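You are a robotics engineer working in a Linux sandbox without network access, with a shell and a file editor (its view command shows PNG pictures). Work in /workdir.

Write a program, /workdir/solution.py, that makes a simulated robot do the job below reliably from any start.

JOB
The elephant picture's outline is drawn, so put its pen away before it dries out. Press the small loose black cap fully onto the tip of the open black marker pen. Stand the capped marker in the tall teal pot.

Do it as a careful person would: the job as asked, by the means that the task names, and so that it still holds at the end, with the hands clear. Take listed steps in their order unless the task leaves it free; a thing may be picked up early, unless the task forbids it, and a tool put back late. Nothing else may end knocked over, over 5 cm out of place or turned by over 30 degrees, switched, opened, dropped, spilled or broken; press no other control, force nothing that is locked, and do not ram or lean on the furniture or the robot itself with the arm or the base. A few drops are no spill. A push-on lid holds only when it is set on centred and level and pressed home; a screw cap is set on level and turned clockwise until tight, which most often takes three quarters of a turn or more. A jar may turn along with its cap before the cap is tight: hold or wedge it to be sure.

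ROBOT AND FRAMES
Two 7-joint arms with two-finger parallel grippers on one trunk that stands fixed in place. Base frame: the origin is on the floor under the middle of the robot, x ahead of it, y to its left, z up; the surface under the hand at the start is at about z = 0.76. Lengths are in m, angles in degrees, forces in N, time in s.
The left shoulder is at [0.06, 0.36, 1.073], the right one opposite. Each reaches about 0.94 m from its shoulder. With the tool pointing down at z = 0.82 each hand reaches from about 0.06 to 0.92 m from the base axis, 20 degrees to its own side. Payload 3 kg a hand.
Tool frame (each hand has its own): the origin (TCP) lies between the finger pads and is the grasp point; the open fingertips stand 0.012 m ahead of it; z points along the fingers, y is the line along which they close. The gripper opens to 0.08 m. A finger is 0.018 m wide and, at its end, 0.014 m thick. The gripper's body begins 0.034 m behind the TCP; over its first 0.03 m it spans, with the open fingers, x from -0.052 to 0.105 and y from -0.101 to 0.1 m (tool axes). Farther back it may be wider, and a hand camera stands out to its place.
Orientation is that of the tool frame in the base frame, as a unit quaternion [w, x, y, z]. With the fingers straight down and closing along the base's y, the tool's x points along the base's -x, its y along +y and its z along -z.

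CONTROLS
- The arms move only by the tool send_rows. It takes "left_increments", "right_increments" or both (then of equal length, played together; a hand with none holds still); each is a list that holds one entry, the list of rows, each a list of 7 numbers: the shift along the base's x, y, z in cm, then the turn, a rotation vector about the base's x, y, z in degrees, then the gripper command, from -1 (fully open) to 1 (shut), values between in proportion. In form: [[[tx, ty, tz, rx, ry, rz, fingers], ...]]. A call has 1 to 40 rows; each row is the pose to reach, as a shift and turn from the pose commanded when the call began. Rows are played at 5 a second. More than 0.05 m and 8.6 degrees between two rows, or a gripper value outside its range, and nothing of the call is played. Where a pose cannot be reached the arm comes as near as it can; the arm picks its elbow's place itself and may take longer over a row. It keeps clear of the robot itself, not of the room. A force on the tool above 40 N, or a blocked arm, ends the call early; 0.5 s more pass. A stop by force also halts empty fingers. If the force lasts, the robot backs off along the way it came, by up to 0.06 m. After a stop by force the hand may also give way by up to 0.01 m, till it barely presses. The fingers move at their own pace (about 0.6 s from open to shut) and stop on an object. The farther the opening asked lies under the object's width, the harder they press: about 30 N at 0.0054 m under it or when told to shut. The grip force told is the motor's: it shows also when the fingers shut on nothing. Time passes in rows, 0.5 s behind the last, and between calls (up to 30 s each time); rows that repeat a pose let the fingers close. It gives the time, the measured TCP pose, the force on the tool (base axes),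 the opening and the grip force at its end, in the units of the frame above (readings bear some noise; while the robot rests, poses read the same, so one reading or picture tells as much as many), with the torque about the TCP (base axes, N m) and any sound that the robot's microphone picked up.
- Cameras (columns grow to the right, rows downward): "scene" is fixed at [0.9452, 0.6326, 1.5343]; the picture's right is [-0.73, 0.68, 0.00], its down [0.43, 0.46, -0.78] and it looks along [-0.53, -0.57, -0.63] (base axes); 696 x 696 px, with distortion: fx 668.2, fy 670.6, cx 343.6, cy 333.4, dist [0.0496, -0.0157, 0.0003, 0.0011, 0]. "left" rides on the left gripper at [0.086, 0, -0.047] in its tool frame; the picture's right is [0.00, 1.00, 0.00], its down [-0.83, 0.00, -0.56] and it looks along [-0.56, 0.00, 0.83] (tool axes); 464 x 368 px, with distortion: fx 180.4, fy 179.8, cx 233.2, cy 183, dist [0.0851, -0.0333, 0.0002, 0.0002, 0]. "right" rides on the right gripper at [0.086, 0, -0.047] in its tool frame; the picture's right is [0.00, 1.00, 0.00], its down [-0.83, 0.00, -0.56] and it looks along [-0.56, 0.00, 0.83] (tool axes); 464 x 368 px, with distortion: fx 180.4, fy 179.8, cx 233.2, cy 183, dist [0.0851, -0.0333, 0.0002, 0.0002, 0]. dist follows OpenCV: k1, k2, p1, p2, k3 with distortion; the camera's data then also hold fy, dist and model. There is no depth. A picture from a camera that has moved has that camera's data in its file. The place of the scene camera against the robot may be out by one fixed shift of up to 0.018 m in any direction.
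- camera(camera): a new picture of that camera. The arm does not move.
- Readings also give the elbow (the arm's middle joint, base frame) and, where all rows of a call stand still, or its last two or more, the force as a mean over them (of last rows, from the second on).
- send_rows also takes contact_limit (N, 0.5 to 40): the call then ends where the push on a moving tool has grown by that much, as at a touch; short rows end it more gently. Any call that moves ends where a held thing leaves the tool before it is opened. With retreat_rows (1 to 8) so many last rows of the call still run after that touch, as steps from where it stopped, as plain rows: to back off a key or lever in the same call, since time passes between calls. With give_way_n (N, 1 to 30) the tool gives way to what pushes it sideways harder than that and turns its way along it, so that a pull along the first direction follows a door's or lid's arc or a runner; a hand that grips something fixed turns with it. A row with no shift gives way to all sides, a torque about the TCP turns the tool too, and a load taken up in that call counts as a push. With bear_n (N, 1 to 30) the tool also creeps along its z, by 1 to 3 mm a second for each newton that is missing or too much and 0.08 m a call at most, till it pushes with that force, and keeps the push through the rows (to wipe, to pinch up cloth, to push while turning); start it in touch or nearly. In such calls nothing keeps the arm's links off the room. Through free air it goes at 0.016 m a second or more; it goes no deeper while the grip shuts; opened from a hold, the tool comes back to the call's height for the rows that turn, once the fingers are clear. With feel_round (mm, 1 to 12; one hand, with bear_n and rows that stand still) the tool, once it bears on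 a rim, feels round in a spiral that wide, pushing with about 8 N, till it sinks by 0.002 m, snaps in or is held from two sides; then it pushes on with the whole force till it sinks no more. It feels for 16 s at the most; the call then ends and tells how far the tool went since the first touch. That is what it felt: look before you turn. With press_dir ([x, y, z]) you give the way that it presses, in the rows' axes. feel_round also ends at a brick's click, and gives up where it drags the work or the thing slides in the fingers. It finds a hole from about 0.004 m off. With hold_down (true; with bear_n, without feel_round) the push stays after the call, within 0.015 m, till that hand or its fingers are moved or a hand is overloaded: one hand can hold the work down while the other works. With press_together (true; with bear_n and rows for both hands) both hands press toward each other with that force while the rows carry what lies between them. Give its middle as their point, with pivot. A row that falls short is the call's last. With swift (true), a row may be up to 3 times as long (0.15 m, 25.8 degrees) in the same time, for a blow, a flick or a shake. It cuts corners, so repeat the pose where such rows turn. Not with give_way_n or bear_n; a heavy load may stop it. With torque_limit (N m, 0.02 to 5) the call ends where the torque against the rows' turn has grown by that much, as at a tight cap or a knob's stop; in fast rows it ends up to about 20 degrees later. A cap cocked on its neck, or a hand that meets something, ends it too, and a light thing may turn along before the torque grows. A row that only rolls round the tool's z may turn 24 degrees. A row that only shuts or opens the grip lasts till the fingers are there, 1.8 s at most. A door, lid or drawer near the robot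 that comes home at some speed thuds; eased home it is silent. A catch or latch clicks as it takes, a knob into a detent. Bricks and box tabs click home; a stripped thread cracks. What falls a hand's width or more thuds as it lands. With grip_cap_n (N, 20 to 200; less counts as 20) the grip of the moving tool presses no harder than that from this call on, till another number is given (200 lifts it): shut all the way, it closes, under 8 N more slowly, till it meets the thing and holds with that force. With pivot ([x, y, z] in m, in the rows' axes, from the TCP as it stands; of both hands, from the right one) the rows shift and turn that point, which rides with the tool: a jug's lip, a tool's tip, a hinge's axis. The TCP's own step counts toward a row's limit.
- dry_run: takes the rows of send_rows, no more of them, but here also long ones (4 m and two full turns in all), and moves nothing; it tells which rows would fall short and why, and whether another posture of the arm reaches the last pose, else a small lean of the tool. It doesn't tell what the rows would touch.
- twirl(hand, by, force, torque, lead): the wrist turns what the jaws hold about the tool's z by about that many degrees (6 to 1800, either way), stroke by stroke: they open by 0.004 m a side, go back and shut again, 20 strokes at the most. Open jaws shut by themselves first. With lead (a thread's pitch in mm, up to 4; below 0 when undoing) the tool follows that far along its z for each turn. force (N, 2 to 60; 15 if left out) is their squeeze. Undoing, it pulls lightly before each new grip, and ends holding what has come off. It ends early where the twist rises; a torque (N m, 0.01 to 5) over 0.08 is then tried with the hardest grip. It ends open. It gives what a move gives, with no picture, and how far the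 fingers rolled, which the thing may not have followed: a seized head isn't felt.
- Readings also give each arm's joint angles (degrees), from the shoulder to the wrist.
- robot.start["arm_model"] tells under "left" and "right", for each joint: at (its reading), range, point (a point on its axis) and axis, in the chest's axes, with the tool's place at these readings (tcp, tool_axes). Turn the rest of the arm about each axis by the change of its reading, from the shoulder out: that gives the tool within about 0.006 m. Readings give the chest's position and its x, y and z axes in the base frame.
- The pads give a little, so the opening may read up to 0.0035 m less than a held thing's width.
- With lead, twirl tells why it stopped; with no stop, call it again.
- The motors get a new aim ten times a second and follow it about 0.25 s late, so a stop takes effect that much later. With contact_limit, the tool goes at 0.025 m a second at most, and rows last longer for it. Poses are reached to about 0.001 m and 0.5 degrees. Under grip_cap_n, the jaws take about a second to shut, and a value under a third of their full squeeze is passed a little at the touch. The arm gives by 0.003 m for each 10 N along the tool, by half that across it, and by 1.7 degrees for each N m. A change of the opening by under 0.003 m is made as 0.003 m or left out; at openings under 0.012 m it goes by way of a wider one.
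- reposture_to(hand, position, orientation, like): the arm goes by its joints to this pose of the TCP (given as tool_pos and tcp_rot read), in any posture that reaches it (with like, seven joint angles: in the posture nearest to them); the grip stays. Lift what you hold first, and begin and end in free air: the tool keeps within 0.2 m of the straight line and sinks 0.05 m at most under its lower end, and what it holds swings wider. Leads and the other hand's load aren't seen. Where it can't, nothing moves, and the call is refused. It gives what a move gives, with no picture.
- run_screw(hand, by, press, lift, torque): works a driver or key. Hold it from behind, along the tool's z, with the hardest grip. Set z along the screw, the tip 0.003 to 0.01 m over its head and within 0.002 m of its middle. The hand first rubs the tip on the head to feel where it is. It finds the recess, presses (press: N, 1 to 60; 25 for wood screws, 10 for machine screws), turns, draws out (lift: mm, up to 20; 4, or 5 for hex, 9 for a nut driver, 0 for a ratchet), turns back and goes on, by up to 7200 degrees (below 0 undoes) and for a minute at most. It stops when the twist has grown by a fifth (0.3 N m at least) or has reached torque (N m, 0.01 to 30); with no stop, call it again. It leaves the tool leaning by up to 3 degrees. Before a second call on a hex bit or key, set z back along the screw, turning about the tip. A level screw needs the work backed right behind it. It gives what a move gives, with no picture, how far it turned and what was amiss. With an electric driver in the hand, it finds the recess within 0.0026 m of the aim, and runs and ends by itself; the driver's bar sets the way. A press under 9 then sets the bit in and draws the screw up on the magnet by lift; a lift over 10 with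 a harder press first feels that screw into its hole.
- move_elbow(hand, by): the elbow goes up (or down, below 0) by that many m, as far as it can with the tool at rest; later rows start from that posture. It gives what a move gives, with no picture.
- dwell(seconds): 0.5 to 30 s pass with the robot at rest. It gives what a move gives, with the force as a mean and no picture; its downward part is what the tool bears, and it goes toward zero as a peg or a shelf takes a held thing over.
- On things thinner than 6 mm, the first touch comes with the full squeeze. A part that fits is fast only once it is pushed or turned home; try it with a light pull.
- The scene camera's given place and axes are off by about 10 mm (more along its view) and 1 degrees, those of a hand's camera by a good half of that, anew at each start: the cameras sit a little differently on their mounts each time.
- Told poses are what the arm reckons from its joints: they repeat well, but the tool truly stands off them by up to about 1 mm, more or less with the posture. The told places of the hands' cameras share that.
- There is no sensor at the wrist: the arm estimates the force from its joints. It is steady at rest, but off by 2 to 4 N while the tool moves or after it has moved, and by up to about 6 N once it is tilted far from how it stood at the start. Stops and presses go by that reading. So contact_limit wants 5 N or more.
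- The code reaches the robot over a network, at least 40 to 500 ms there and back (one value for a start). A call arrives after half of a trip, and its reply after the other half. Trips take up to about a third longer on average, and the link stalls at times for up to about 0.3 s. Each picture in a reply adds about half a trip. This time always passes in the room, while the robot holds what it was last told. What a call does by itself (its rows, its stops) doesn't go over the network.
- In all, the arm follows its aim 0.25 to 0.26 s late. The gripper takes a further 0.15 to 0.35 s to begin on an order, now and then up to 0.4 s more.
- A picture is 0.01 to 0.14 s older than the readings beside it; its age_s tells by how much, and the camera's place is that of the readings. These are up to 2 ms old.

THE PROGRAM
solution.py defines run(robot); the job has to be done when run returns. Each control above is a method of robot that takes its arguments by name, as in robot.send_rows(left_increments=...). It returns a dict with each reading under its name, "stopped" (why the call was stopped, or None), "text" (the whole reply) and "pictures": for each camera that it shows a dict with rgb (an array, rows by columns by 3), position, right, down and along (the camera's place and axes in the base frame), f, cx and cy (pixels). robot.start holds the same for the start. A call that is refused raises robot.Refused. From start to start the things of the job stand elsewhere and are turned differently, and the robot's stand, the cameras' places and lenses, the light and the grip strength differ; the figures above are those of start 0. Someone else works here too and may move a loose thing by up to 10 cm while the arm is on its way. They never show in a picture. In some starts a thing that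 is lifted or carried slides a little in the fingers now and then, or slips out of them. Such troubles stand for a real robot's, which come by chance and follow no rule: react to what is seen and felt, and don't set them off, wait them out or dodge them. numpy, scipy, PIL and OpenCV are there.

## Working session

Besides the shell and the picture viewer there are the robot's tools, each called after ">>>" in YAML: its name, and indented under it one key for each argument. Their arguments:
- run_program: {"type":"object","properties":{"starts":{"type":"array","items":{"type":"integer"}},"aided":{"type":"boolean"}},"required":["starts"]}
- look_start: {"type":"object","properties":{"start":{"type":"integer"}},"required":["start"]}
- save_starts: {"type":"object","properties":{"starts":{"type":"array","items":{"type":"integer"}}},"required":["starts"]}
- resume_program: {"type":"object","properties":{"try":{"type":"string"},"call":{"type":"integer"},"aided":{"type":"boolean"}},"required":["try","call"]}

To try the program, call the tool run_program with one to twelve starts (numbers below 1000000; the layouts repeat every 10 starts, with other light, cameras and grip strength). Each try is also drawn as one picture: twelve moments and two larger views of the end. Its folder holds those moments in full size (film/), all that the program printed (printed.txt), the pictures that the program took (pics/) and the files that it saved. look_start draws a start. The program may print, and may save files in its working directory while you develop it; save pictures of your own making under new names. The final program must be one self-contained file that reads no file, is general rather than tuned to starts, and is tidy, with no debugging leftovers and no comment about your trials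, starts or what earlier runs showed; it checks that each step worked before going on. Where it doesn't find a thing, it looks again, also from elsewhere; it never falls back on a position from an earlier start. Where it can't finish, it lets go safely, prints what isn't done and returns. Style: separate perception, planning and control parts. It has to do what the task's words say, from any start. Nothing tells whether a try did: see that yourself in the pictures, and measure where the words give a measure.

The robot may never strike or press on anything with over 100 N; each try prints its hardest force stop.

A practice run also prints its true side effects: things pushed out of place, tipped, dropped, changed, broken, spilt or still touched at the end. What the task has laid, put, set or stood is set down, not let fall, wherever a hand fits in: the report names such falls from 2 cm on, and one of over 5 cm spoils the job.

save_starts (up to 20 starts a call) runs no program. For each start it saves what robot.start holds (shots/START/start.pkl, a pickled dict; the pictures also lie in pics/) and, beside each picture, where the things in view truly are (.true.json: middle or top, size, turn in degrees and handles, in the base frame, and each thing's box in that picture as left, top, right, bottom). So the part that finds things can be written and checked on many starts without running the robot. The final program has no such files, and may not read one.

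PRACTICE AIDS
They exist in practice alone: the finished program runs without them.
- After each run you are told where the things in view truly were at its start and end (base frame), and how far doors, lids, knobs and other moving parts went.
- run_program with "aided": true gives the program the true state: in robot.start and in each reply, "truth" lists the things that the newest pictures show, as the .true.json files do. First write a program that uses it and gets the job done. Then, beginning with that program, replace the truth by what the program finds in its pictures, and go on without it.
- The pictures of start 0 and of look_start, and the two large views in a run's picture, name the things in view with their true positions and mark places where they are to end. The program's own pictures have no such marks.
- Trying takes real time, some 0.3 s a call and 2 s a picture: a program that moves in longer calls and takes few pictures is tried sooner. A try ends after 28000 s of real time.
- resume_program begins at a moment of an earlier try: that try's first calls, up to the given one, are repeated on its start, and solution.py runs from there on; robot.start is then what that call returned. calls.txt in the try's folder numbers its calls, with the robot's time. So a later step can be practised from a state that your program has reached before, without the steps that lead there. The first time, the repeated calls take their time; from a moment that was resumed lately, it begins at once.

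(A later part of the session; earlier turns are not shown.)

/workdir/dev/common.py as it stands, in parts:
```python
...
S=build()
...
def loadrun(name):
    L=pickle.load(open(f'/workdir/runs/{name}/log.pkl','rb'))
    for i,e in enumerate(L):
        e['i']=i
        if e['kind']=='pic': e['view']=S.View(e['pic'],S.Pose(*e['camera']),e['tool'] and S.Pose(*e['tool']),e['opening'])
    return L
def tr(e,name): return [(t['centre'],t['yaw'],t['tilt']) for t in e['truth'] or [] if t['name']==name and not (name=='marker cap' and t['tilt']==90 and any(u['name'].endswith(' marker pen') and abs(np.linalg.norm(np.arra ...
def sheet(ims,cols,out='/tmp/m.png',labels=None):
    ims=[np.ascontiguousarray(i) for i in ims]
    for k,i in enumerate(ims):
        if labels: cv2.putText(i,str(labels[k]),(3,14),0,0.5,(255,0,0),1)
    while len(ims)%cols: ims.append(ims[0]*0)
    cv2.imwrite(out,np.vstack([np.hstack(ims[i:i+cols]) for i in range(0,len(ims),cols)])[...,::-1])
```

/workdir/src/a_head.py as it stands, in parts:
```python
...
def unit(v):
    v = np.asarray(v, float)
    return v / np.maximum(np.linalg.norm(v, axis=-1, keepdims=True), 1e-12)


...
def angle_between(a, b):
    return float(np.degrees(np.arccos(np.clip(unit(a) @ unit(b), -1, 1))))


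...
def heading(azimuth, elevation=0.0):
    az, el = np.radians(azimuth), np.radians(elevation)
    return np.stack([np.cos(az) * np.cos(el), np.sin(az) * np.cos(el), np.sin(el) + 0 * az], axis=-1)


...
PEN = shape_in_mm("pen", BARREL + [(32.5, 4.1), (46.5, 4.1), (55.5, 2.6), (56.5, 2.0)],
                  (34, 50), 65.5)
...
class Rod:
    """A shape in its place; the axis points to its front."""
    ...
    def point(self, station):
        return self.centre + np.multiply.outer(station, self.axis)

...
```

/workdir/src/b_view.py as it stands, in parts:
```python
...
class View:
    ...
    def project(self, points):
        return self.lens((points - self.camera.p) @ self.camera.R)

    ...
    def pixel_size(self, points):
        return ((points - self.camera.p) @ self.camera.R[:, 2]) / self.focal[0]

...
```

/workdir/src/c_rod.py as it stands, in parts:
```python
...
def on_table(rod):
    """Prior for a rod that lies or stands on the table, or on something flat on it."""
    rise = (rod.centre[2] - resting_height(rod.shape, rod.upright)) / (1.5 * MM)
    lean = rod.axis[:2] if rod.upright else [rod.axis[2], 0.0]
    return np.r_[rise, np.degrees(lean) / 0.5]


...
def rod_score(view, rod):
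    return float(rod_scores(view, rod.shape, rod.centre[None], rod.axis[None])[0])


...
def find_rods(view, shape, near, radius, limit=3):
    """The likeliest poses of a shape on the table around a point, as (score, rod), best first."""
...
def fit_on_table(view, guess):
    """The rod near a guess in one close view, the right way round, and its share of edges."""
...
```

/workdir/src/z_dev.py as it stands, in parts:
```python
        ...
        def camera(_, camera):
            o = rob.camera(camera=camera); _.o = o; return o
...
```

```bash
cd /workdir && cat src/f_job.py src/z_dev.py dev/common.py dev/ls.py
```

```text
# ========================================================================= the job

WIDTHS = {PEN: (7 * MM, 10.6 * MM), MARKER: (7 * MM, 12.4 * MM), CAP: (9.5 * MM, 14.5 * MM)}


class Job:
    def __init__(self, robot):
        self.body = Body(robot)
        self.views = []                                 # of the table, the newest last
        self.leads = {PEN: [], CAP: [], MARKER: []}     # places worth a close look
        self.moves = dict.fromkeys(self.leads, 0)       # how often each was laid elsewhere
        self.pot = None
        self.meetings_tried = 0
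        self.capped = self.potted = False

    # ------------------------------------------------------------------ looking

    def look(self, hand):
        view = self.body.look(hand)
        self.views = self.views[-11:] + [view]
        return view

    def make_room(self, hand):
        """Send the other hand to its own side."""
        body, idle = self.body, other(hand)
        goal = rest_pose(idle, body.held[idle] is not None)
        if length(body.aim[idle].p - goal.p) > 0.02:
            body.travel(idle, goal)

    def look_out(self, hand, pose):
        self.make_room(hand)
        if not self.body.held[hand]:
            self.body.gap[hand] = 0.08
        self.body.travel(hand, pose)
        return self.look(hand)

    def survey(self):
        """Look over the table, find where the hands' cameras sit, and note what is where."""
        body = self.body
        goals = dict(lookouts()[:2])
        body.gap = dict.fromkeys(HANDS, 0.08)
        body.run(goals)
        self.views = list(body.first_views.values())
        for hand in HANDS:
            views = [body.first_views[hand], self.look(hand)]
            if body.cameras[hand].calibrate(views) < 0.55:
                views.append(self.look_out(hand, goals[hand].at_height(TRAVEL)))
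                if body.cameras[hand].calibrate(views) < 0.35:
                    raise GiveUp(f"the {hand} camera does not show its fingers")
        for shape in (PEN, CAP):
            found = [item for view in self.views for item in find_rods(view, shape, [0.6, 0], 0.6)]
            self.leads[shape] = ranked_places(found, self.views)
        sightings = [find_pot(view, [0.6, 0], 0.6) for view in self.views + [body.look("scene")]]
        self.pot = next((point for score, point in sightings if score > POT_SCORE), None)

    def inspect(self, shape, point):
        """Look closely at a place from two sides; returns the rod there, or None."""
        hand = CAP_HAND if shape is CAP else PEN_HAND
        if overreach(hand, tool_down(at_height(point, TRAVEL), -TOOL_X)) > 0.1:
            hand = other(hand)
        self.empty(hand)
        poses = viewpoints(hand, point, self.safe_height(point), 35)
        views = [self.look_out(hand, pose) for pose in poses]
        rod = confirm_rod(views, shape, point, 0.18)
        if rod is None and confirm_rod(views[1:], shape, point, 0.18):
            rod = confirm_rod([views[1], self.look_out(hand, poses[0])], shape, point, 0.18)
        return rod

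    def safe_height(self, *points):
        """TCP height for crossing between these points: higher where the pot is near."""
        line = np.linspace(points[0], points[-1], 12)
        if self.pot is not None and np.linalg.norm((line - self.pot)[:, :2], axis=1).min() > 0.2:
            return TABLE + 0.12
        return TRAVEL

    def find(self, shape):
        """The rod on the table: first where it is thought to be, then from all lookouts."""
        visited = []
        for lookout in [None] + lookouts():
            if lookout:
                view = self.look_out(*lookout)
                self.leads[shape] = ranked_places(find_rods(view, shape, [0.6, 0], 0.7), [view])
            for point in self.leads[shape][:3]:
                if all(length((point - old)[:2]) > 0.05 for old in visited):
                    visited.append(point)
                    rod = self.inspect(shape, point)
                    if rod:
                        self.leads[shape] = [rod.centre]
                        return rod
        raise GiveUp(f"the {shape.name} is nowhere to be seen")

    def find_again(self, hand, rod, radius):
        """The rod as the hand's camera shows it now; a setback if it is no longer there."""
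        view = self.look(hand)
        again, shares = fit_rod([view], rod, on_table)
        if shares[0] < 0.45 or length(again.centre - rod.centre) > radius:
            raise Setback(f"the {rod.shape.name} is no longer where it was")
        return again

    # ------------------------------------------------------- taking and putting

    def pick(self, hand, pose, rod):
        body = self.body
        self.make_room(hand)
        body.gap[hand] = 0.036 if rod.upright else 0.024
        body.travel(hand, pose.shifted(0.055 * UP), self.safe_height(body.aim[hand].p, pose.p))
        seen = self.find_again(hand, rod, 8 * MM)
        pose, rod = follow(pose, rod, seen), seen
        body.move(hand, pose.shifted(0.045 * UP))
        if body.touch(hand, pose.shifted((0 if rod.upright else 5 * MM) * UP)):
            raise Setback(f"the fingers met something above the {rod.shape.name}")
        seen = self.find_again(hand, rod, 8 * MM)
        if rod.upright:
            pose, rod = follow(pose, rod, seen), seen
            body.move(hand, pose)
        elif body.touch(hand, pose.shifted(-4 * MM * UP), step=1.5 * MM, limit=5):
            body.move(hand, body.aim[hand].shifted(0.8 * MM * UP))
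        else:
            body.move(hand, pose)
        hold = rod.moved(body.pose(hand).inverse())
        hold = Rod(hold.shape, hold.centre * [1, 0, 1], unit(hold.axis * [1, 0, 1]))
        if not body.grip(hand, hold, WIDTHS[rod.shape]):
            body.release(hand, 0.024)
            raise Setback(f"the fingers did not close on the {rod.shape.name}")
        body.rise(hand, self.safe_height(pose.p))

    def empty(self, hand):
        """Set what the hand holds on a clear spot of the table."""
        body = self.body
        hold = body.held[hand]
        if hold is None:
            return
        plan = plan_set_down(hand, hold, body.pose(hand), self.views, self.pot)
        if plan is None:
            raise GiveUp(f"there is no clear spot for the {hold.shape.name}")
        pose, rod = plan
        self.make_room(hand)
        body.travel(hand, pose.shifted(0.03 * UP), self.safe_height(body.aim[hand].p, pose.p))
        if not body.touch(hand, pose.shifted(5 * MM * UP)):
            body.touch(hand, pose.shifted(-6 * MM * UP), step=1.5 * MM, limit=5)
        body.release(hand, 0.036 if rod.upright else 0.022)
        self.leads[hold.shape] = [rod.centre]
        self.moves[hold.shape] += 1
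        body.rise(hand, self.safe_height(pose.p))

    def fetch(self, shape):
        """Get a rod into its own hand, held fit for the join; lay it elsewhere first if need be."""
        taker = CAP_HAND if shape is CAP else PEN_HAND
        for _ in range(4):
            rod = self.find(shape)
            plan = plan_grasp(rod, self.views, self.pot, 0.03 + 0.15 * self.moves[shape])
            if plan is None:
                raise GiveUp(f"the {shape.name} lies where no hand can take it")
            hand, pose = plan
            self.empty(hand)
            self.pick(hand, pose, rod)
            if ready_to_join(hand, self.body.held[hand]):
                return
            self.empty(hand)
        raise Setback(f"the {taker} hand found no good hold on the {shape.name}")

    # ------------------------------------------------------------------ joining

    def meet(self):
        """Bring the held pen to a meeting, with the other hand standing off on its axis."""
        body = self.body
        cap = body.held[CAP_HAND] or CAP_IN_HAND
        meetings = plan_meetings(abs(cap.axis[2]) < 0.7, self.pot)
        meeting = meetings[self.meetings_tried % len(meetings)]
        self.meetings_tried += 1
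        pen_pose = meeting.pen_pose(body.held[PEN_HAND])
        self.make_room(CAP_HAND)
        body.travel(CAP_HAND, meeting.cap_pose(cap, body.held[PEN_HAND].moved(pen_pose), -0.09))
        body.move(PEN_HAND, pen_pose)
        return meeting

    def gauge(self, meeting):
        """Hold the cap beside the pen and measure both holds with both cameras."""
        body = self.body
        aside = 18 * MM * (meeting.beside + meeting.below)
        for depth in (-0.03, 0.024):
            pose = meeting.cap_pose(body.held[CAP_HAND], body.load(PEN_HAND), depth)
            body.move(CAP_HAND, pose.shifted(aside), step=0.02, rest=1)
        views = [body.look(hand) for hand in HANDS]
        tools = dict(zip(HANDS, (view.tool for view in views)))
        pen, pen_share = fit_held(views, tools[PEN_HAND], body.held[PEN_HAND], (-6 * MM, 1))
        cap, cap_share = fit_held(views, tools[CAP_HAND], body.held[CAP_HAND], (6 * MM, 1))
        body.move(CAP_HAND, body.aim[CAP_HAND].shifted(0.04 * meeting.axis), step=0.02)
        if min(pen_share, cap_share) < 0.4:
            raise Setback("the cameras do not show pen and cap clearly")
        body.held[PEN_HAND], body.held[CAP_HAND] = pen, cap

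    def depth(self):
        """How deep the pen's tip is in the cap."""
        pen = self.body.load(PEN_HAND)
        return (pen.front - self.body.load(CAP_HAND).front) @ pen.axis

    def slide_on(self, meeting):
        """Slide the cap over the tip, up to its bead; returns whether it snapped home already."""
        body = self.body
        pen = body.load(PEN_HAND)
        body.move(CAP_HAND, meeting.cap_pose(body.held[CAP_HAND], pen, -6 * MM), step=0.01)
        body.touch(CAP_HAND, meeting.cap_pose(body.held[CAP_HAND], pen, HOME_DEPTH - 3 * MM), 3 * MM)
        for width in (3, 4):
            if body.heard("snap") or self.depth() > HOME_DEPTH - 7 * MM:
                break
            body.run({CAP_HAND: body.aim[CAP_HAND]}, rest=9, bear_n=8, feel_round=width,
                     press_dir=(-pen.axis).tolist())
        if not body.heard("snap") and self.depth() < HOME_DEPTH - 7 * MM:
            raise Setback("the cap caught on the pen's tip")
        return body.heard("snap")

    def press(self):
        """Push in small steps; returns whether the cap snapped home."""
        body = self.body
        axis = body.load(PEN_HAND).axis
        for _ in range(24):
            body.run({CAP_HAND: body.aim[CAP_HAND].shifted(-2 * MM * axis)}, rest=1)
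            if body.heard("snap"):
                return True
            if body.force(CAP_HAND) @ axis > 34 or self.depth() > HOME_DEPTH + 6 * MM:
                break
        return False

    def relax(self):
        """Take the strain out of the two arms, without pulling."""
        body = self.body
        strain = sum(sign * (body.pose(hand).p - body.aim[hand].p)
                     for hand, sign in ((CAP_HAND, 1), (PEN_HAND, -1)))
        body.run({CAP_HAND: body.aim[CAP_HAND].shifted(0.85 * strain)}, step=4 * MM, rest=1)

    def part(self):
        """Draw the cap's hand back along the pen, if the two hands are close."""
        body = self.body
        if length(body.pose(CAP_HAND).p - body.pose(PEN_HAND).p) < 0.17:
            axis = body.pose(PEN_HAND).R[:, 0]
            if body.held[PEN_HAND]:
                axis = body.load(PEN_HAND).axis
            body.run({CAP_HAND: body.aim[CAP_HAND].shifted(0.09 * axis)}, step=0.012)

    def join(self):
        body = self.body
        meeting = self.meet()
        try:
            self.gauge(meeting)
            if not all(ready_to_join(hand, body.held[hand]) for hand in HANDS):
                raise Setback("pen or cap has shifted too far in the fingers")
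            if not (self.slide_on(meeting) or self.press()):
                self.relax()
                raise Setback("the cap did not snap home")
        except Setback:
            self.part()
            raise
        self.capped = True
        self.relax()
        self.pass_on()

    def pass_on(self):
        """Leave the capped marker to the hand that holds its cap."""
        body = self.body
        cap = body.held[CAP_HAND]
        body.held[CAP_HAND] = Rod(MARKER, cap.point(CAP.front - HOME_DEPTH + PEN.front), -cap.axis)
        tool = body.aim[PEN_HAND]
        body.release(PEN_HAND, 0.04)
        body.move(PEN_HAND, tool.shifted(tool.R @ [-0.02, 0, -0.05]), step=0.02)
        self.make_room(CAP_HAND)

    # ------------------------------------------------------------------ the pot

    def locate_pot(self, height):
        """Find the pot's rim from close by: where it is thought to be, then from all lookouts."""
        body = self.body
        for lookout in [None] + lookouts():
            if lookout:
                hand, pose = lookout
                score, point = find_pot(self.look_out(hand, pose), [0.6, 0], 0.7)
                self.pot = point if score > POT_SCORE else None
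            if self.pot is not None:
                self.make_room(CAP_HAND)
                pose = pot_pose(body.held[CAP_HAND], self.pot, height)
                body.travel(CAP_HAND, pose.shifted(-0.04 * pose.R[:, 0]), pose.p[2])
                score, point = find_pot(self.look(CAP_HAND), self.pot, 0.2)
                if score > POT_SCORE:
                    self.pot = point
                    return
        raise GiveUp("the teal pot is nowhere to be seen")

    def check_pot(self):
        score, point = find_pot(self.look(CAP_HAND), self.pot, 0.15)
        moved = length(point - self.pot) > 12 * MM
        if score > POT_SCORE:
            self.pot = point
        if moved or score < POT_SCORE:
            raise Setback("the pot is no longer where it was")

    def measure_marker(self):
        """Hold the marker upright and check that the pen hangs in its cap."""
        body = self.body
        height = TABLE + POT_HEIGHT + 0.035
        body.rise(CAP_HAND, height + 0.13)
        body.move(CAP_HAND, pot_pose(body.held[CAP_HAND], body.aim[CAP_HAND].p, height))
        view = self.look(CAP_HAND)
        hold, share = fit_held([view], view.tool, body.held[CAP_HAND], (-1, 44 * MM))
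        if share > 0.45:
            body.held[CAP_HAND] = hold

    def stand_in_pot(self):
        body = self.body
        rim = TABLE + POT_HEIGHT
        self.measure_marker()
        self.locate_pot(rim + 0.04)
        hold = body.held[CAP_HAND]
        body.move(CAP_HAND, pot_pose(hold, self.pot, rim + 0.015), step=0.02)
        self.check_pot()
        if body.touch(CAP_HAND, pot_pose(hold, self.pot, TABLE + 0.02)):
            raise Setback("the marker met something above the pot's floor")
        self.check_pot()
        if not body.touch(CAP_HAND, pot_pose(hold, self.pot, TABLE - 0.01), 2 * MM, 5):
            raise Setback("the marker did not reach the pot's floor")
        foot, tool = body.load(CAP_HAND).point(MARKER.stations[0]), body.aim[CAP_HAND]
        lean = turn(14 * unit(at_height(tool.R[:, 1], 0)))
        body.move(CAP_HAND, Pose(foot + lean @ (tool.p - foot) + MM * UP, lean @ tool.R), 8 * MM)
        body.release(CAP_HAND, 0.04)
        self.potted = True
        body.rise(CAP_HAND, rim + 0.12)
        self.look(CAP_HAND)

    # ------------------------------------------------------------ the whole job

    def next_step(self):
        body = self.body
        while body.dropped:
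            rod = body.dropped.pop()
            self.leads[MARKER if self.capped else rod.shape] = [rod.centre]
        for hand in HANDS:
            hold = body.held[hand]
            if hold and hold.shape is not MARKER and not ready_to_join(hand, hold):
                self.empty(hand)
        if self.capped:
            self.stand_in_pot()
        elif not body.held[PEN_HAND]:
            self.fetch(PEN)
        elif not body.held[CAP_HAND]:
            self.fetch(CAP)
        else:
            self.join()

    def do(self):
        self.survey()
        for _ in range(30):
            try:
                self.next_step()
            except Setback as setback:
                print(f"Trying again: {setback}.")
            if self.potted:
                return
        raise GiveUp("too many steps went wrong")

    def withdraw(self):
        """Put down whatever is still held, and take the hands clear."""
        for hand in HANDS:
            try:
                self.empty(hand)
                self.body.travel(hand, rest_pose(hand, False))
            except (Setback, GiveUp) as trouble:
                print(f"While clearing the {hand} hand: {trouble}.")


def run(robot):
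    job = Job(robot)
    try:
        job.do()
        print("Done: the capped marker stands in the teal pot.")
    except (GiveUp, Setback) as trouble:
        left = "the marker is not in the pot" if job.capped else "the marker is not capped or put away"
        print(f"Not done: {left}, because {trouble}.")
    job.withdraw()


# ---- development wrapper (not in the final file)
import pickle, traceback
np.set_printoptions(precision=1, suppress=True, linewidth=200)
_LOG = []; _TXT = open('dev.txt', 'w')
def _p(*a): print(*a, file=_TXT, flush=True)
def _h(r): return r and f"{r.shape.name} {r.centre*1000} ax {np.degrees(r.axis)}"
def _wrap(cls, name, after=None):
    f = getattr(cls, name)
    def g(self, *a, **k):
        b = self.body
        _p(f"[{b.reading['t']}] > {name}", *[x.name if isinstance(x, Shape) else (x*1000 if isinstance(x, np.ndarray) else x) for x in a if isinstance(x, (str, Shape, np.ndarray))])
        try: r = f(self, *a, **k)
        except Exception as e:
            _p(f"[{b.reading['t']}] ! {name}: {e}"); raise
        if after: _p(f"[{b.reading['t']}] < {name}", after(self, r))
        return r
    setattr(cls, name, g)
def _st(s, r):
    b = s.body; ax = b.load(PEN_HAND).axis
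    return f"{r} depth {s.depth()*1000:.1f} F {b.force('left')@ax:.1f} {b.force('right')@ax:.1f} grip {b.reading['left_grasp_force']} {b.reading['right_grasp_force']}"
_wrap(Job, 'survey', lambda s, r: (s.pot, {k.name: np.array(v)*1000 for k, v in s.leads.items()}, [(c.mount.p-c.told_mount.p)*1000 for c in s.body.cameras.values()]).__repr__().replace('\n', '').replace('array', '').replace('  ', ''))
_wrap(Job, 'inspect', lambda s, r: _h(r))
_wrap(Job, 'pick', lambda s, r: [(_h(s.body.held[h]), s.body.opening(h)) for h in HANDS if s.body.held[h]])
_wrap(Job, 'gauge', lambda s, r: [_h(s.body.held[h]) for h in HANDS])
_wrap(Job, 'slide_on', _st); _wrap(Job, 'press', _st); _wrap(Job, 'relax', _st)
_wrap(Job, 'measure_marker', lambda s, r: _h(s.body.held['left']))
_wrap(Job, 'locate_pot', lambda s, r: s.pot*1000)
for _n in ('meet', 'stand_in_pot', 'pass_on'): _wrap(Job, _n)
_fh = fit_held
def fit_held(views, tool, hold, span):
    r = _fh(views, tool, hold, span); _p('   fit_held', _h(hold), '->', _h(r[0]), round(r[1], 2))
    _LOG.append(dict(kind='held', n=[v.n for v in views], tool=(tool.p, tool.R), hold=(hold.shape.name, hold.centre, hold.axis), span=span, out=(r[0].centre, r[0].axis))); return r
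_look = Body.look
def _l(self, name):
    class R:
        def camera(_, camera):
            o = rob.camera(camera=camera); _.o = o; return o
    rob = self.robot; self.robot = r = R()
    try: v = _look(self, name)
    finally: self.robot = rob
    v.n = len(_LOG)
    _LOG.append(dict(kind='pic', cam=name, t=self.reading['t'], pic=r.o['pictures'][name], truth=r.o.get('truth'), camera=(v.camera.p, v.camera.R), tool=v.tool and (v.tool.p, v.tool.R), opening=v.opening, who=[f.name for f in traceback.extract_stack()[-9:-1] if f.name not in ('g', '<listcomp>')]))
    return v
Body.look = _l
_pl = Body._play
def _play2(self, paths, options):
    try: return _pl(self, paths, options)
    finally:
        o = self.reading; x = [l[:110] for l in o['text'].split('\n') if 'heard' in l or 'out of reach' in l]
        if o['stopped'] or x or 'bear_n' in options: _p('   call', o['t'], list(paths), options.keys(), (o['stopped'] or '')[:90], x, [self.pose(h).p*1000 for h in paths])
Body._play = _play2
_run = run
def run(robot):
    try: _run(robot)
    finally: pickle.dump(_LOG, open('log.pkl', 'wb'))
import sys,pickle,importlib,numpy as np,cv2,glob,time
sys.path.insert(0,'/workdir')
def build(parts=None):
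    src=''.join(open(f).read() for f in sorted(glob.glob('/workdir/src/[a-y]_*.py')))
    import types
    m=types.ModuleType('S'); sys.modules['S']=m; exec(compile(src,'S','exec'),m.__dict__); return m
S=build()
from scipy.spatial.transform import Rotation as Rot
np.set_printoptions(precision=2,suppress=True,linewidth=200)
def toolpose(r,h):
    q=r[h+'_tcp_rot']; return S.Pose(np.array(r[h+'_tool_pos']),Rot.from_quat([*q[1:],q[0]]).as_matrix())
def load005(s,ncal=None):
    L=pickle.load(open(f'/workdir/runs/005_start{s}/log.pkl','rb')); st=pickle.load(open(f'/workdir/shots/{s}/start.pkl','rb'))
    cams={}
    for h in S.HANDS:
        c=cams[h]=S.HandCamera(st['pictures'][h],toolpose(st,h))
        V=[c.view(st['pictures'][h],st[h+'_opening'])]+[c.view(e['pic'],e['read'][h+'_opening']) for e in L if e['cam']==h and e['tag'] in (ncal or('survey','penhover','caphover'))]
        c.q=c.calibrate(V); c.first=V[0]
    for e in L:
        h=e['cam']; e['view']=cams[h].view(e['pic'],e['read'][h+'_opening']) if h!='scene' else S.View(e['pic'],S.told_pose(e['pic']))
    return L,cams,st
def trod(e,name,shape=None):
    c=[t for t in e['truth'] or [] if t['name']==name and (name!='marker cap' or t['centre'][1]<0.3 or t['centre'][2]>0.8) and (name!='marker pen' or t['centre'][1]<0.3 or t['centre'][2]>0.8)]
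    return c[0] if c else None
SH={'pen':S.PEN,'cap':S.CAP,'capped marker':S.MARKER}
def loadrun(name):
    L=pickle.load(open(f'/workdir/runs/{name}/log.pkl','rb'))
    for i,e in enumerate(L):
        e['i']=i
        if e['kind']=='pic': e['view']=S.View(e['pic'],S.Pose(*e['camera']),e['tool'] and S.Pose(*e['tool']),e['opening'])
    return L
def tr(e,name): return [(t['centre'],t['yaw'],t['tilt']) for t in e['truth'] or [] if t['name']==name and not (name=='marker cap' and t['tilt']==90 and any(u['name'].endswith(' marker pen') and abs(np.linalg.norm(np.array(u['centre'])-t['centre'])-0.053)<0.003 for u in e['truth']))]
def sheet(ims,cols,out='/tmp/m.png',labels=None):
    ims=[np.ascontiguousarray(i) for i in ims]
    for k,i in enumerate(ims):
        if labels: cv2.putText(i,str(labels[k]),(3,14),0,0.5,(255,0,0),1)
    while len(ims)%cols: ims.append(ims[0]*0)
    cv2.imwrite(out,np.vstack([np.hstack(ims[i:i+cols]) for i in range(0,len(ims),cols)])[...,::-1])
from common import *
L=loadrun(sys.argv[1]); a,b=map(int,sys.argv[2:4])
for e in L[a:b]:
    if e['kind']=='pic': print(e['i'],e['t'],e['cam'],e['who'][-3:],'pen',tr(e,'marker pen'),'cap',tr(e,'marker cap'))
```

```bash
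cd /workdir && ls runs runs/007_start7 && cat dev/t10.py && python3 dev/ls.py 007_start7 0 60 | cut -c1-230
```

```text
runs:
002_start0
003_start0
004_start0
005_start0
005_start1
005_start10
005_start11
005_start2
005_start3
005_start4
005_start5
005_start6
005_start7
005_start8
005_start9
006_start0
006_start1
006_start3
006_start5
006_start7
007_start0
007_start2
007_start7

runs/007_start7:
calls.txt
dev.txt
film
film.png
log.pkl
pics
printed.txt
solution.py
from common import *
import collections; A=collections.defaultdict(list)
def views():
    for s in range(12):
        L,c,st=load005(s,('survey',))
        yield f'5_{s}',[e for e in L if e['tag'] in('penhover','pendown','regrip','caphover','capdown')]
    for r in sys.argv[1:]:
        yield r,[e for e in loadrun(r) if e['kind']=='pic' and e['who'][-2:]!=['survey','look'] and e['cam']!='scene' and 'gauge' not in e['who']]
for name,E in views():
    out=[]
    for e in E:
        t=[x for x in tr(e,'marker pen') if x[0][2]<0.772]
        if not t: continue
        T=S.Rod(S.PEN,np.array(t[0][0]),S.heading(t[0][1]+90)); v=e['view']
        if v.pixel_size(T.centre)>0.0013 or not v.shows(T.point(np.array([0.03,0.06]))).all(): continue
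        r=S.confirm_rod([v],S.PEN,T.centre,0.18); r2,sh=S.fit_on_table(v,T)
        out.append('%s:%s/%.2f/%.2f'%(e.get('tag','')[3:4] or e['i'],'None' if r is None else '%d,%d'%(np.linalg.norm(r.centre-T.centre)*1000,S.angle_between(r.axis,T.axis)),sh,S.front_lead(v,S.settle_on_table(v,T))))
    print(name,*out)
0 1.5 left ['do', 'survey', 'look'] pen [([0.793, -0.079, 0.765], 75.0, 90)] cap [([0.62, -0.039, 0.781], -90.0, 0)]
1 1.5 right ['do', 'survey', 'look'] pen [([0.793, -0.079, 0.765], 75.0, 90)] cap [([0.62, -0.039, 0.781], -90.0, 0)]
2 1.5 scene ['run', 'do', 'survey'] pen [([0.793, -0.079, 0.765], 75.0, 90)] cap [([0.62, -0.039, 0.781], -90.0, 0)]
3 12.8 right ['inspect', 'look_out', 'look'] pen [([0.793, -0.079, 0.765], 75.0, 90)] cap [([0.62, -0.039, 0.781], -90.0, 0)]
4 18.2 right ['inspect', 'look_out', 'look'] pen [([0.793, -0.079, 0.765], 75.0, 90)] cap [([0.62, -0.039, 0.781], -90.0, 0)]
5 22.0 right ['pick', 'find_again', 'look'] pen [([0.793, -0.079, 0.765], 75.0, 90)] cap [([0.62, -0.039, 0.781], -90.0, 0)]
6 26.2 right ['pick', 'find_again', 'look'] pen [([0.793, -0.079, 0.765], 75.0, 90)] cap [([0.62, -0.039, 0.781], -90.0, 0)]
7 48.8 right ['inspect', 'look_out', 'look'] pen [([0.721, -0.019, 0.765], 117.0, 90)] cap [([0.62, -0.039, 0.781], -90.0, 0)]
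8 54.2 right ['inspect', 'look_out', 'look'] pen [([0.721, -0.019, 0.765], 117.0, 90)] cap [([0.62, -0.039, 0.781], -90.0, 0)]
9 62.8 right ['pick', 'find_again', 'look'] pen [([0.721, -0.019, 0.765], 117.0, 90)] cap [([0.62, -0.039, 0.781], -90.0, 0)]
10 66.8 right ['pick', 'find_again', 'look'] pen [([0.721, -0.019, 0.765], 117.0, 90)] cap [([0.62, -0.039, 0.781], -90.0, 0)]
11 85.6 left ['inspect', 'look_out', 'look'] pen [([0.558, -0.33, 0.909], -91.0, 85)] cap [([0.62, -0.039, 0.781], -90.0, 0)]
12 91.2 left ['inspect', 'look_out', 'look'] pen [([0.558, -0.33, 0.909], -91.0, 85)] cap [([0.62, -0.039, 0.781], -90.0, 0)]
13 94.2 left ['pick', 'find_again', 'look'] pen [([0.557, -0.329, 0.909], -91.0, 85)] cap [([0.62, -0.039, 0.781], -90.0, 0)]
14 98.3 left ['pick', 'find_again', 'look'] pen [([0.558, -0.33, 0.909], -91.0, 85)] cap [([0.62, -0.039, 0.781], -90.0, 0)]
15 104.5 left ['inspect', 'look_out', 'look'] pen [([0.558, -0.33, 0.909], -91.0, 85)] cap [([0.62, -0.039, 0.781], -90.0, 0)]
16 109.9 left ['inspect', 'look_out', 'look'] pen [([0.558, -0.33, 0.909], -91.0, 85)] cap [([0.62, -0.039, 0.781], -90.0, 0)]
17 112.9 left ['pick', 'find_again', 'look'] pen [([0.558, -0.33, 0.909], -91.0, 85)] cap [([0.62, -0.039, 0.781], -90.0, 0)]
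18 117.0 left ['pick', 'find_again', 'look'] pen [([0.558, -0.33, 0.909], -91.0, 85)] cap [([0.62, -0.039, 0.781], -90.0, 0)]
19 131.5 left ['next_step', 'join', 'gauge'] pen [([0.607, -0.076, 0.905], -125.0, 130)] cap [([0.585, -0.029, 0.946], -137.0, 40)]
20 131.5 right ['next_step', 'join', 'gauge'] pen [([0.607, -0.076, 0.905], -125.0, 130)] cap [([0.585, -0.029, 0.946], -137.0, 40)]
23 178.1 left ['next_step', 'join', 'gauge'] pen [([0.631, -0.193, 0.913], -121.0, 139)] cap [([0.606, -0.144, 0.942], -137.0, 40)]
24 178.1 right ['next_step', 'join', 'gauge'] pen [([0.631, -0.193, 0.913], -121.0, 139)] cap [([0.606, -0.144, 0.942], -137.0, 40)]
27 209.9 right ['inspect', 'look_out', 'look'] pen [([0.628, -0.207, 0.765], -77.0, 90)] cap [([0.489, 0.27, 0.765], 147.0, 90)]
28 215.4 right ['inspect', 'look_out', 'look'] pen [([0.628, -0.207, 0.765], -77.0, 90)] cap [([0.489, 0.27, 0.765], 147.0, 90)]
29 224.3 right ['pick', 'find_again', 'look'] pen [([0.628, -0.207, 0.765], -77.0, 90)] cap [([0.489, 0.27, 0.765], 147.0, 90)]
30 228.2 right ['pick', 'find_again', 'look'] pen [([0.628, -0.207, 0.765], -77.0, 90)] cap [([0.489, 0.27, 0.765], 147.0, 90)]
31 243.6 left ['inspect', 'look_out', 'look'] pen [([0.553, -0.33, 0.909], 91.0, 93)] cap [([0.489, 0.27, 0.765], 147.0, 90)]
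32 246.8 left ['inspect', 'look_out', 'look'] pen [([0.553, -0.33, 0.909], 91.0, 93)] cap [([0.489, 0.27, 0.765], 147.0, 90)]
33 249.9 left ['find', 'look_out', 'look'] pen [([0.553, -0.33, 0.909], 91.0, 93)] cap [([0.489, 0.27, 0.765], 147.0, 90)]
34 252.2 left ['inspect', 'look_out', 'look'] pen [([0.553, -0.33, 0.909], 91.0, 93)] cap [([0.489, 0.27, 0.765], 147.0, 90), ([0.692, 0.484, 0.766], 85.0, 90)]
35 255.3 left ['inspect', 'look_out', 'look'] pen [([0.553, -0.33, 0.909], 91.0, 93)] cap [([0.489, 0.27, 0.765], 147.0, 90)]
36 258.9 left ['inspect', 'look_out', 'look'] pen [([0.553, -0.33, 0.909], 91.0, 93)] cap [([0.489, 0.27, 0.765], 147.0, 90), ([0.692, 0.484, 0.766], 85.0, 90), ([0.682, 0.51, 0.766], 92.0, 90)]
37 262.0 left ['inspect', 'look_out', 'look'] pen [([0.553, -0.33, 0.909], 91.0, 93)] cap [([0.489, 0.27, 0.765], 147.0, 90)]
38 267.5 left ['inspect', 'look_out', 'look'] pen [([0.553, -0.33, 0.909], 91.0, 93)] cap [([0.489, 0.27, 0.765], 147.0, 90)]
39 273.0 left ['inspect', 'look_out', 'look'] pen [([0.553, -0.33, 0.909], 91.0, 93)] cap [([0.489, 0.27, 0.765], 147.0, 90)]
40 278.7 right ['find', 'look_out', 'look'] pen [([0.473, -0.18, 1.04], 91.0, 93)] cap [([0.489, 0.27, 0.765], 147.0, 90)]
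41 297.0 right ['inspect', 'look_out', 'look'] pen [([0.48, -0.18, 0.765], 113.0, 90)] cap [([0.489, 0.27, 0.765], 147.0, 90)]
42 302.6 right ['inspect', 'look_out', 'look'] pen [([0.48, -0.18, 0.765], 113.0, 90)] cap [([0.489, 0.27, 0.765], 147.0, 90), ([0.692, 0.484, 0.766], 85.0, 90)]
43 309.2 right ['inspect', 'look_out', 'look'] pen [([0.48, -0.18, 0.765], 113.0, 90)] cap []
44 314.6 right ['inspect', 'look_out', 'look'] pen [([0.48, -0.18, 0.765], 113.0, 90)] cap []
45 324.9 left ['inspect', 'look_out', 'look'] pen [([0.48, -0.18, 0.765], 113.0, 90)] cap []
46 330.5 left ['inspect', 'look_out', 'look'] pen [([0.48, -0.18, 0.765], 113.0, 90)] cap []
47 340.1 right ['find', 'look_out', 'look'] pen [([0.48, -0.18, 0.765], 113.0, 90)] cap [([0.489, 0.27, 0.765], 147.0, 90)]
48 348.6 left ['inspect', 'look_out', 'look'] pen [([0.48, -0.18, 0.765], 113.0, 90)] cap []
49 354.1 left ['inspect', 'look_out', 'look'] pen [([0.48, -0.18, 0.765], 113.0, 90)] cap []
50 358.2 left ['find', 'look_out', 'look'] pen [([0.48, -0.18, 0.765], 113.0, 90)] cap [([0.489, 0.27, 0.765], 147.0, 90)]
51 362.2 right ['find', 'look_out', 'look'] pen [([0.48, -0.18, 0.765], 113.0, 90)] cap [([0.489, 0.27, 0.765], 147.0, 90)]
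52 366.3 right ['inspect', 'look_out', 'look'] pen [([0.48, -0.18, 0.765], 113.0, 90)] cap []
53 371.9 right ['inspect', 'look_out', 'look'] pen [([0.48, -0.18, 0.765], 113.0, 90)] cap []
54 378.1 right ['inspect', 'look_out', 'look'] pen [([0.48, -0.18, 0.765], 113.0, 90)] cap []
55 384.4 right ['find', 'look_out', 'look'] pen [([0.48, -0.18, 0.765], 113.0, 90)] cap [([0.489, 0.27, 0.765], 147.0, 90)]
56 387.7 right ['find', 'look_out', 'look'] pen [([0.48, -0.18, 0.765], 113.0, 90)] cap [([0.489, 0.27, 0.765], 147.0, 90)]
57 391.3 left ['find', 'look_out', 'look'] pen [([0.48, -0.18, 0.765], 113.0, 90)] cap [([0.489, 0.27, 0.765], 147.0, 90)]
58 395.4 left ['find', 'look_out', 'look'] pen [([0.48, -0.18, 0.765], 113.0, 90)] cap []
59 399.1 left ['inspect', 'look_out', 'look'] pen [([0.48, -0.18, 0.765], 113.0, 90)] cap [([0.489, 0.27, 0.765], 147.0, 90)]
```

View /workdir/start0/pics/000_scene.png

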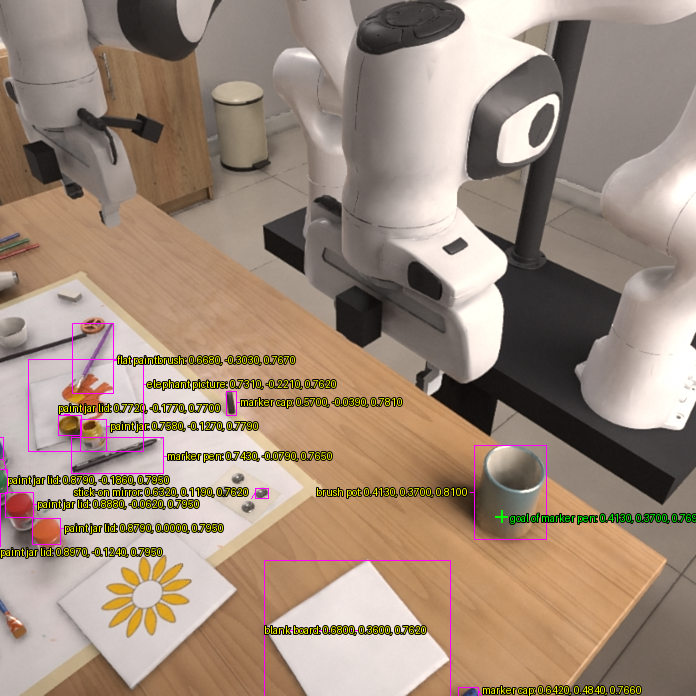

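```bash
cd /workdir/dev && python3 ls.py 007_start2 10 20 | cut -c1-200; cat > t11.py <<'E'
from common import *
ims=[];lab=[]
for r,ii in (('007_start2',(15,16)),('007_start7',(31,32,33,34))):
    L=loadrun(r)
    for i in ii:
        e=L[i]; ims.append(e['pic']['rgb'].copy()); lab.append(f'{r} {i}')
        t=tr(e,'marker cap')
        if t:
            p=e['view'].project(np.array(t[0][0])).astype(int); cv2.circle(ims[-1],tuple(p.tolist()),30,(0,255,0),1)
sheet(ims,3,labels=lab)
E
python3 t11.py
```

```text
10 67.3 right ['pick', 'find_again', 'look'] pen [([0.72, -0.02, 0.765], 117.0, 90)] cap [([0.62, -0.039, 0.781], -90.0, 0)]
11 86.7 left ['inspect', 'look_out', 'look'] pen [([0.557, -0.33, 0.912], -90.0, 90)] cap [([0.62, -0.039, 0.781], -90.0, 0)]
12 92.1 left ['inspect', 'look_out', 'look'] pen [([0.557, -0.33, 0.912], -90.0, 90)] cap [([0.62, -0.039, 0.781], -90.0, 0)]
13 95.7 left ['pick', 'find_again', 'look'] pen [([0.557, -0.33, 0.912], -90.0, 90)] cap [([0.62, -0.039, 0.781], -90.0, 0)]
14 99.8 left ['pick', 'find_again', 'look'] pen [([0.557, -0.33, 0.912], -90.0, 90)] cap [([0.62, -0.039, 0.781], -90.0, 0)]
15 109.3 left ['inspect', 'look_out', 'look'] pen [([0.557, -0.33, 0.912], -90.0, 90)] cap [([0.602, -0.048, 0.765], -61.0, 90)]
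16 114.7 left ['inspect', 'look_out', 'look'] pen [([0.557, -0.33, 0.912], -90.0, 90)] cap [([0.602, -0.048, 0.765], -61.0, 90)]
17 119.4 left ['find', 'look_out', 'look'] pen [([0.557, -0.33, 0.912], -90.0, 90)] cap [([0.602, -0.048, 0.765], -61.0, 90)]
18 124.3 left ['inspect', 'look_out', 'look'] pen [([0.557, -0.33, 0.912], -90.0, 90)] cap [([0.602, -0.048, 0.765], -61.0, 90)]
19 129.9 left ['inspect', 'look_out', 'look'] pen [([0.557, -0.33, 0.912], -90.0, 90)] cap [([0.602, -0.048, 0.765], -61.0, 90)]
```

View /tmp/m.png

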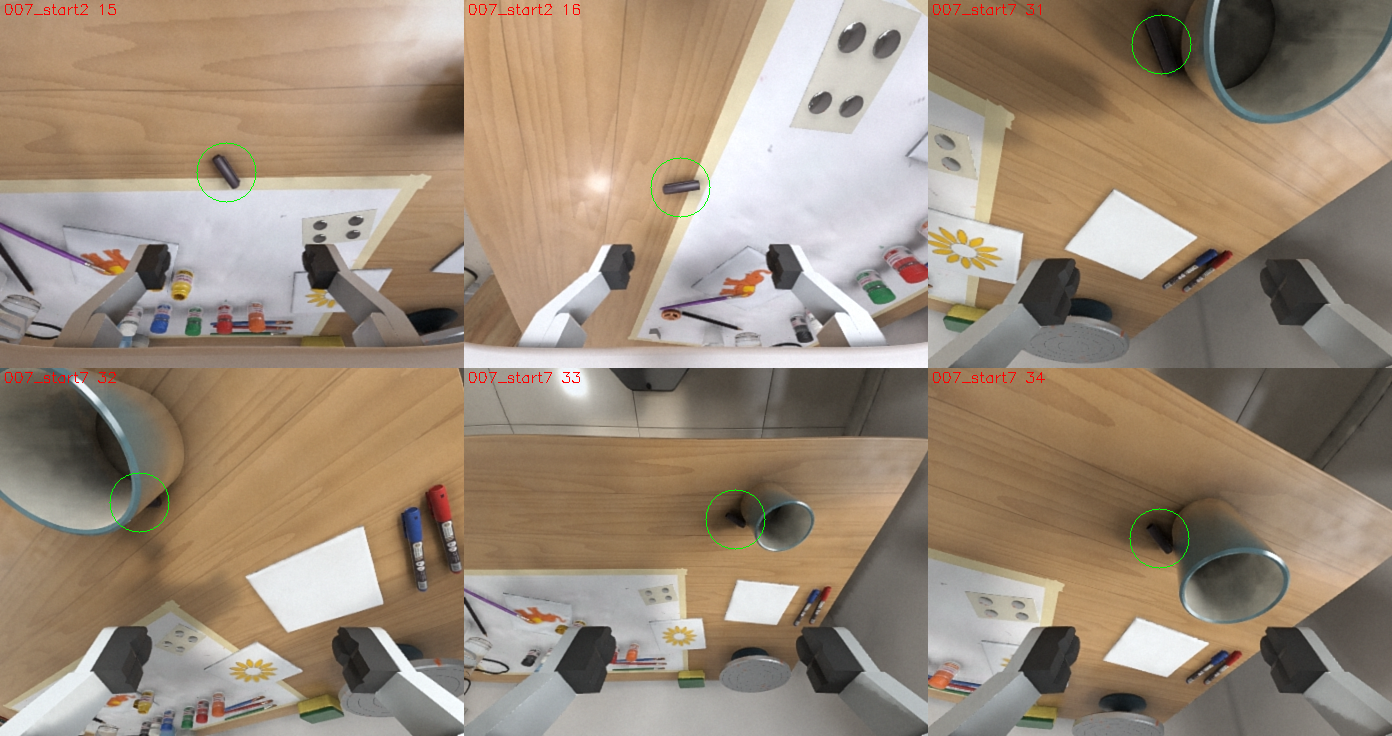

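```bash
cd /workdir/dev && cat > t12.py <<'E'
from common import *
ims=[];lab=[]
for r,ii in (('007_start2',(7,)),('007_start7',(27,29,30,46))):
    L=loadrun(r)
    for i in ii:
        e=L[i]; v=e['view']; t=tr(e,'marker pen')[0]
        T=S.Rod(S.PEN,np.array(t[0]),S.heading(t[1]+90))
        print(r,i,'true score',round(S.rod_score(v,T),2),'px',v.pixel_size(T.centre)*1000)
        for sc,g in S.find_rods(v,S.PEN,T.centre,0.18):
            f,sh=S.fit_on_table(v,g)
            print('   ',round(sc,2),(g.centre-T.centre)*1000,round(S.angle_between(g.axis,T.axis)),'->',(f.centre-T.centre)*1000,round(S.angle_between(f.axis,T.axis)),round(sh,2),round(S.rod_score(v,f),2),S.on_table(f))
        ims.append(e['pic']['rgb'].copy()); lab.append(f'{r} {i}')
sheet(ims,3,labels=lab)
E
python3 t12.py
```

```text
007_start2 7 true score 0.11 px 1.0462477406660704
    0.97 [ 4.92 -0.93 -0.25] 0 -> [ 1.07 -0.82  0.15] 0 0.9 0.2 [0.27 0.48 0.  ]
    0.89 [-2.42 -4.07 -0.25] 180 -> [-20.49 -11.61   0.63] 1 0.63 0.01 [ 0.59 -0.15  0.  ]
    0.44 [  49.43 -116.63   -0.25] 138 -> [  51.46 -113.49   -0.5 ] 135 0.42 0.15 [-0.16 -0.03  0.  ]
007_start7 27 true score 0.17 px 1.034175552880579
    1.0 [ 1.93 -3.37 -0.25] 2 -> [-0.1  -4.36 -1.48] 3 0.65 0.99 [-0.82 -0.23  0.  ]
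    0.78 [-1.93 -4.13 -0.25] 178 -> [-11.32  -7.36  -0.67] 176 0.54 0.42 [-0.28  0.07  0.  ]
    0.56 [-42.44 -17.98  -0.25] 5 -> [-29.8  -13.82  -0.33] 3 0.46 0.21 [-0.05 -0.01  0.  ]
007_start7 29 true score 0.16 px 0.650951926373321
    0.98 [-3.58 -3.73 -0.25] 1 -> [ 0.29 -1.97 -1.  ] 0 0.72 0.28 [-0.5   0.37  0.  ]
    0.38 [63.58  8.73 -0.25] 179 -> [62.87  8.26 -0.39] 178 0.54 0.23 [-0.09 -0.    0.  ]
    0.3 [-5.06 -4.52 -0.25] 175 -> [ 0.29 -1.97 -1.  ] 0 0.72 0.28 [-0.5   0.37  0.  ]
007_start7 30 true score 0.13 px 0.4288991626128843
    0.96 [-3.58 -3.73 -0.25] 1 -> [ 2.82 -7.35 -0.26] 1 0.3 0.0 [-0.  0.  0.]
    0.56 [-4.43 -4.13 -0.25] 178 -> [-5.57 -9.22 -0.09] 180 0.33 0.01 [ 0.11 -0.04  0.  ]
    0.45 [28.07  3.37 -0.25] 178 -> [21.7  -1.86 -0.26] 176 0.22 0.0 [-0.01 -0.    0.  ]
007_start7 46 true score 0.27 px 0.9204707432308374
    0.86 [-7.58  1.57 -0.25] 4 -> [-8.6   1.87  0.14] 0 0.74 0.0 [ 0.26 -0.01  0.  ]
    0.64 [ 7.58  5.93 -0.25] 176 -> [3.62 7.06 0.17] 0 0.79 0.23 [0.28 0.02 0.  ]
    0.63 [34.92 21.57 -0.25] 4 -> [27.09 16.88  0.28] 180 0.74 0.02 [ 0.35 -0.05  0.  ]
```

View /tmp/m.png

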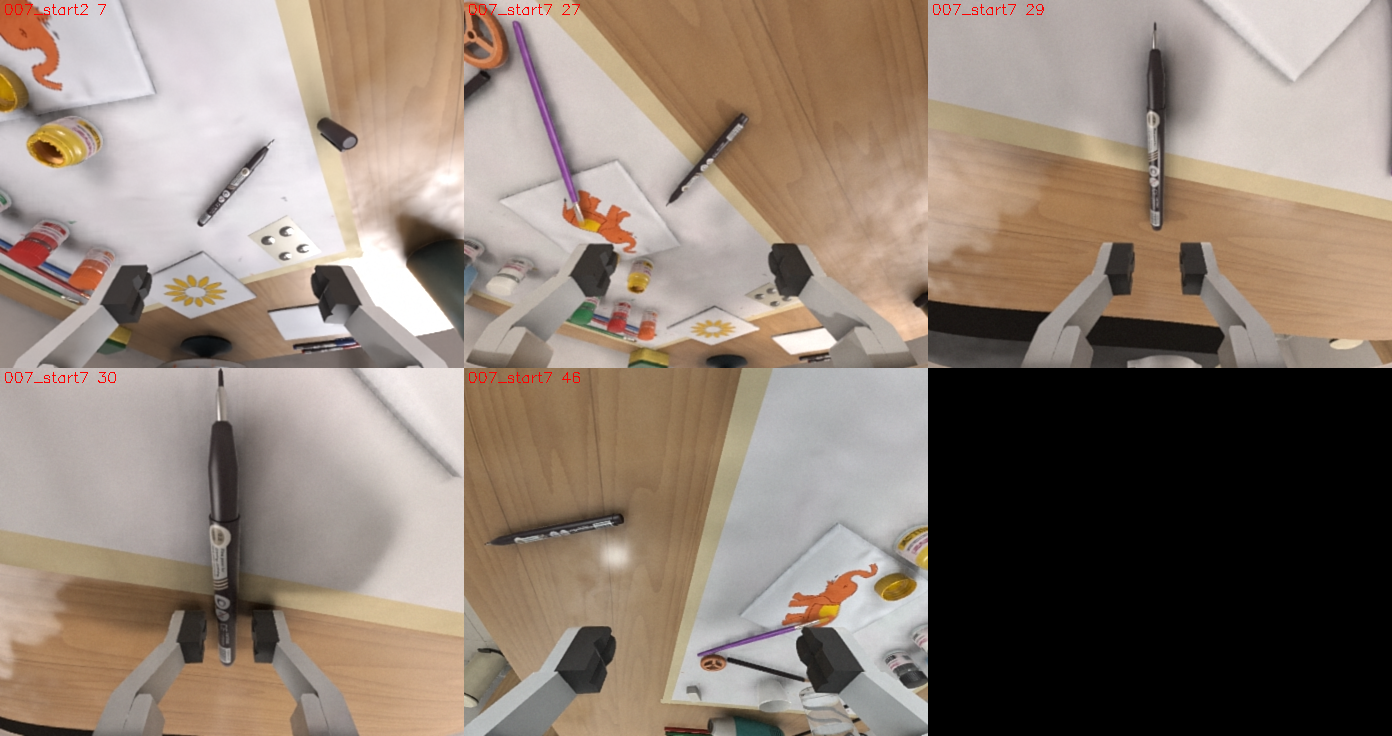

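```bash
cd /workdir/dev && cat > t13.py <<'E'
from common import *
ims=[];lab=[]
for r,ii in (('007_start2',(7,)),('007_start7',(5,27,29,30,46))):
    L=loadrun(r)
    for i in ii:
        e=L[i]; v=e['view']; t=tr(e,'marker pen')[0]
        T=S.Rod(S.PEN,np.array(t[0]),S.heading(t[1]+90))
        ac=S.unit(np.cross(T.axis,T.centre-v.camera.p))
        s=np.arange(-80,80,0.2)*1e-3; o=np.arange(-14,14,0.2)*1e-3
        P=T.point(s)[None]+o[:,None,None]*ac
        px=v.project(P).astype(np.float32)
        im=cv2.remap(e['pic']['rgb'],px[...,0],px[...,1],cv2.INTER_CUBIC)
        for sg in (1,-1):
            pts=np.array([[(a+.08)/2e-4,(sg*b+.014)/2e-4] for a,b in zip(S.PEN.stations,S.PEN.radii)]).astype(np.int32)
            cv2.polylines(im,[pts],False,(0,255,0),1)
        ims.append(im); lab.append(f'{r} {i}')
sheet(ims,1,labels=lab)
E
python3 t13.py
```

```text
(no output)
```

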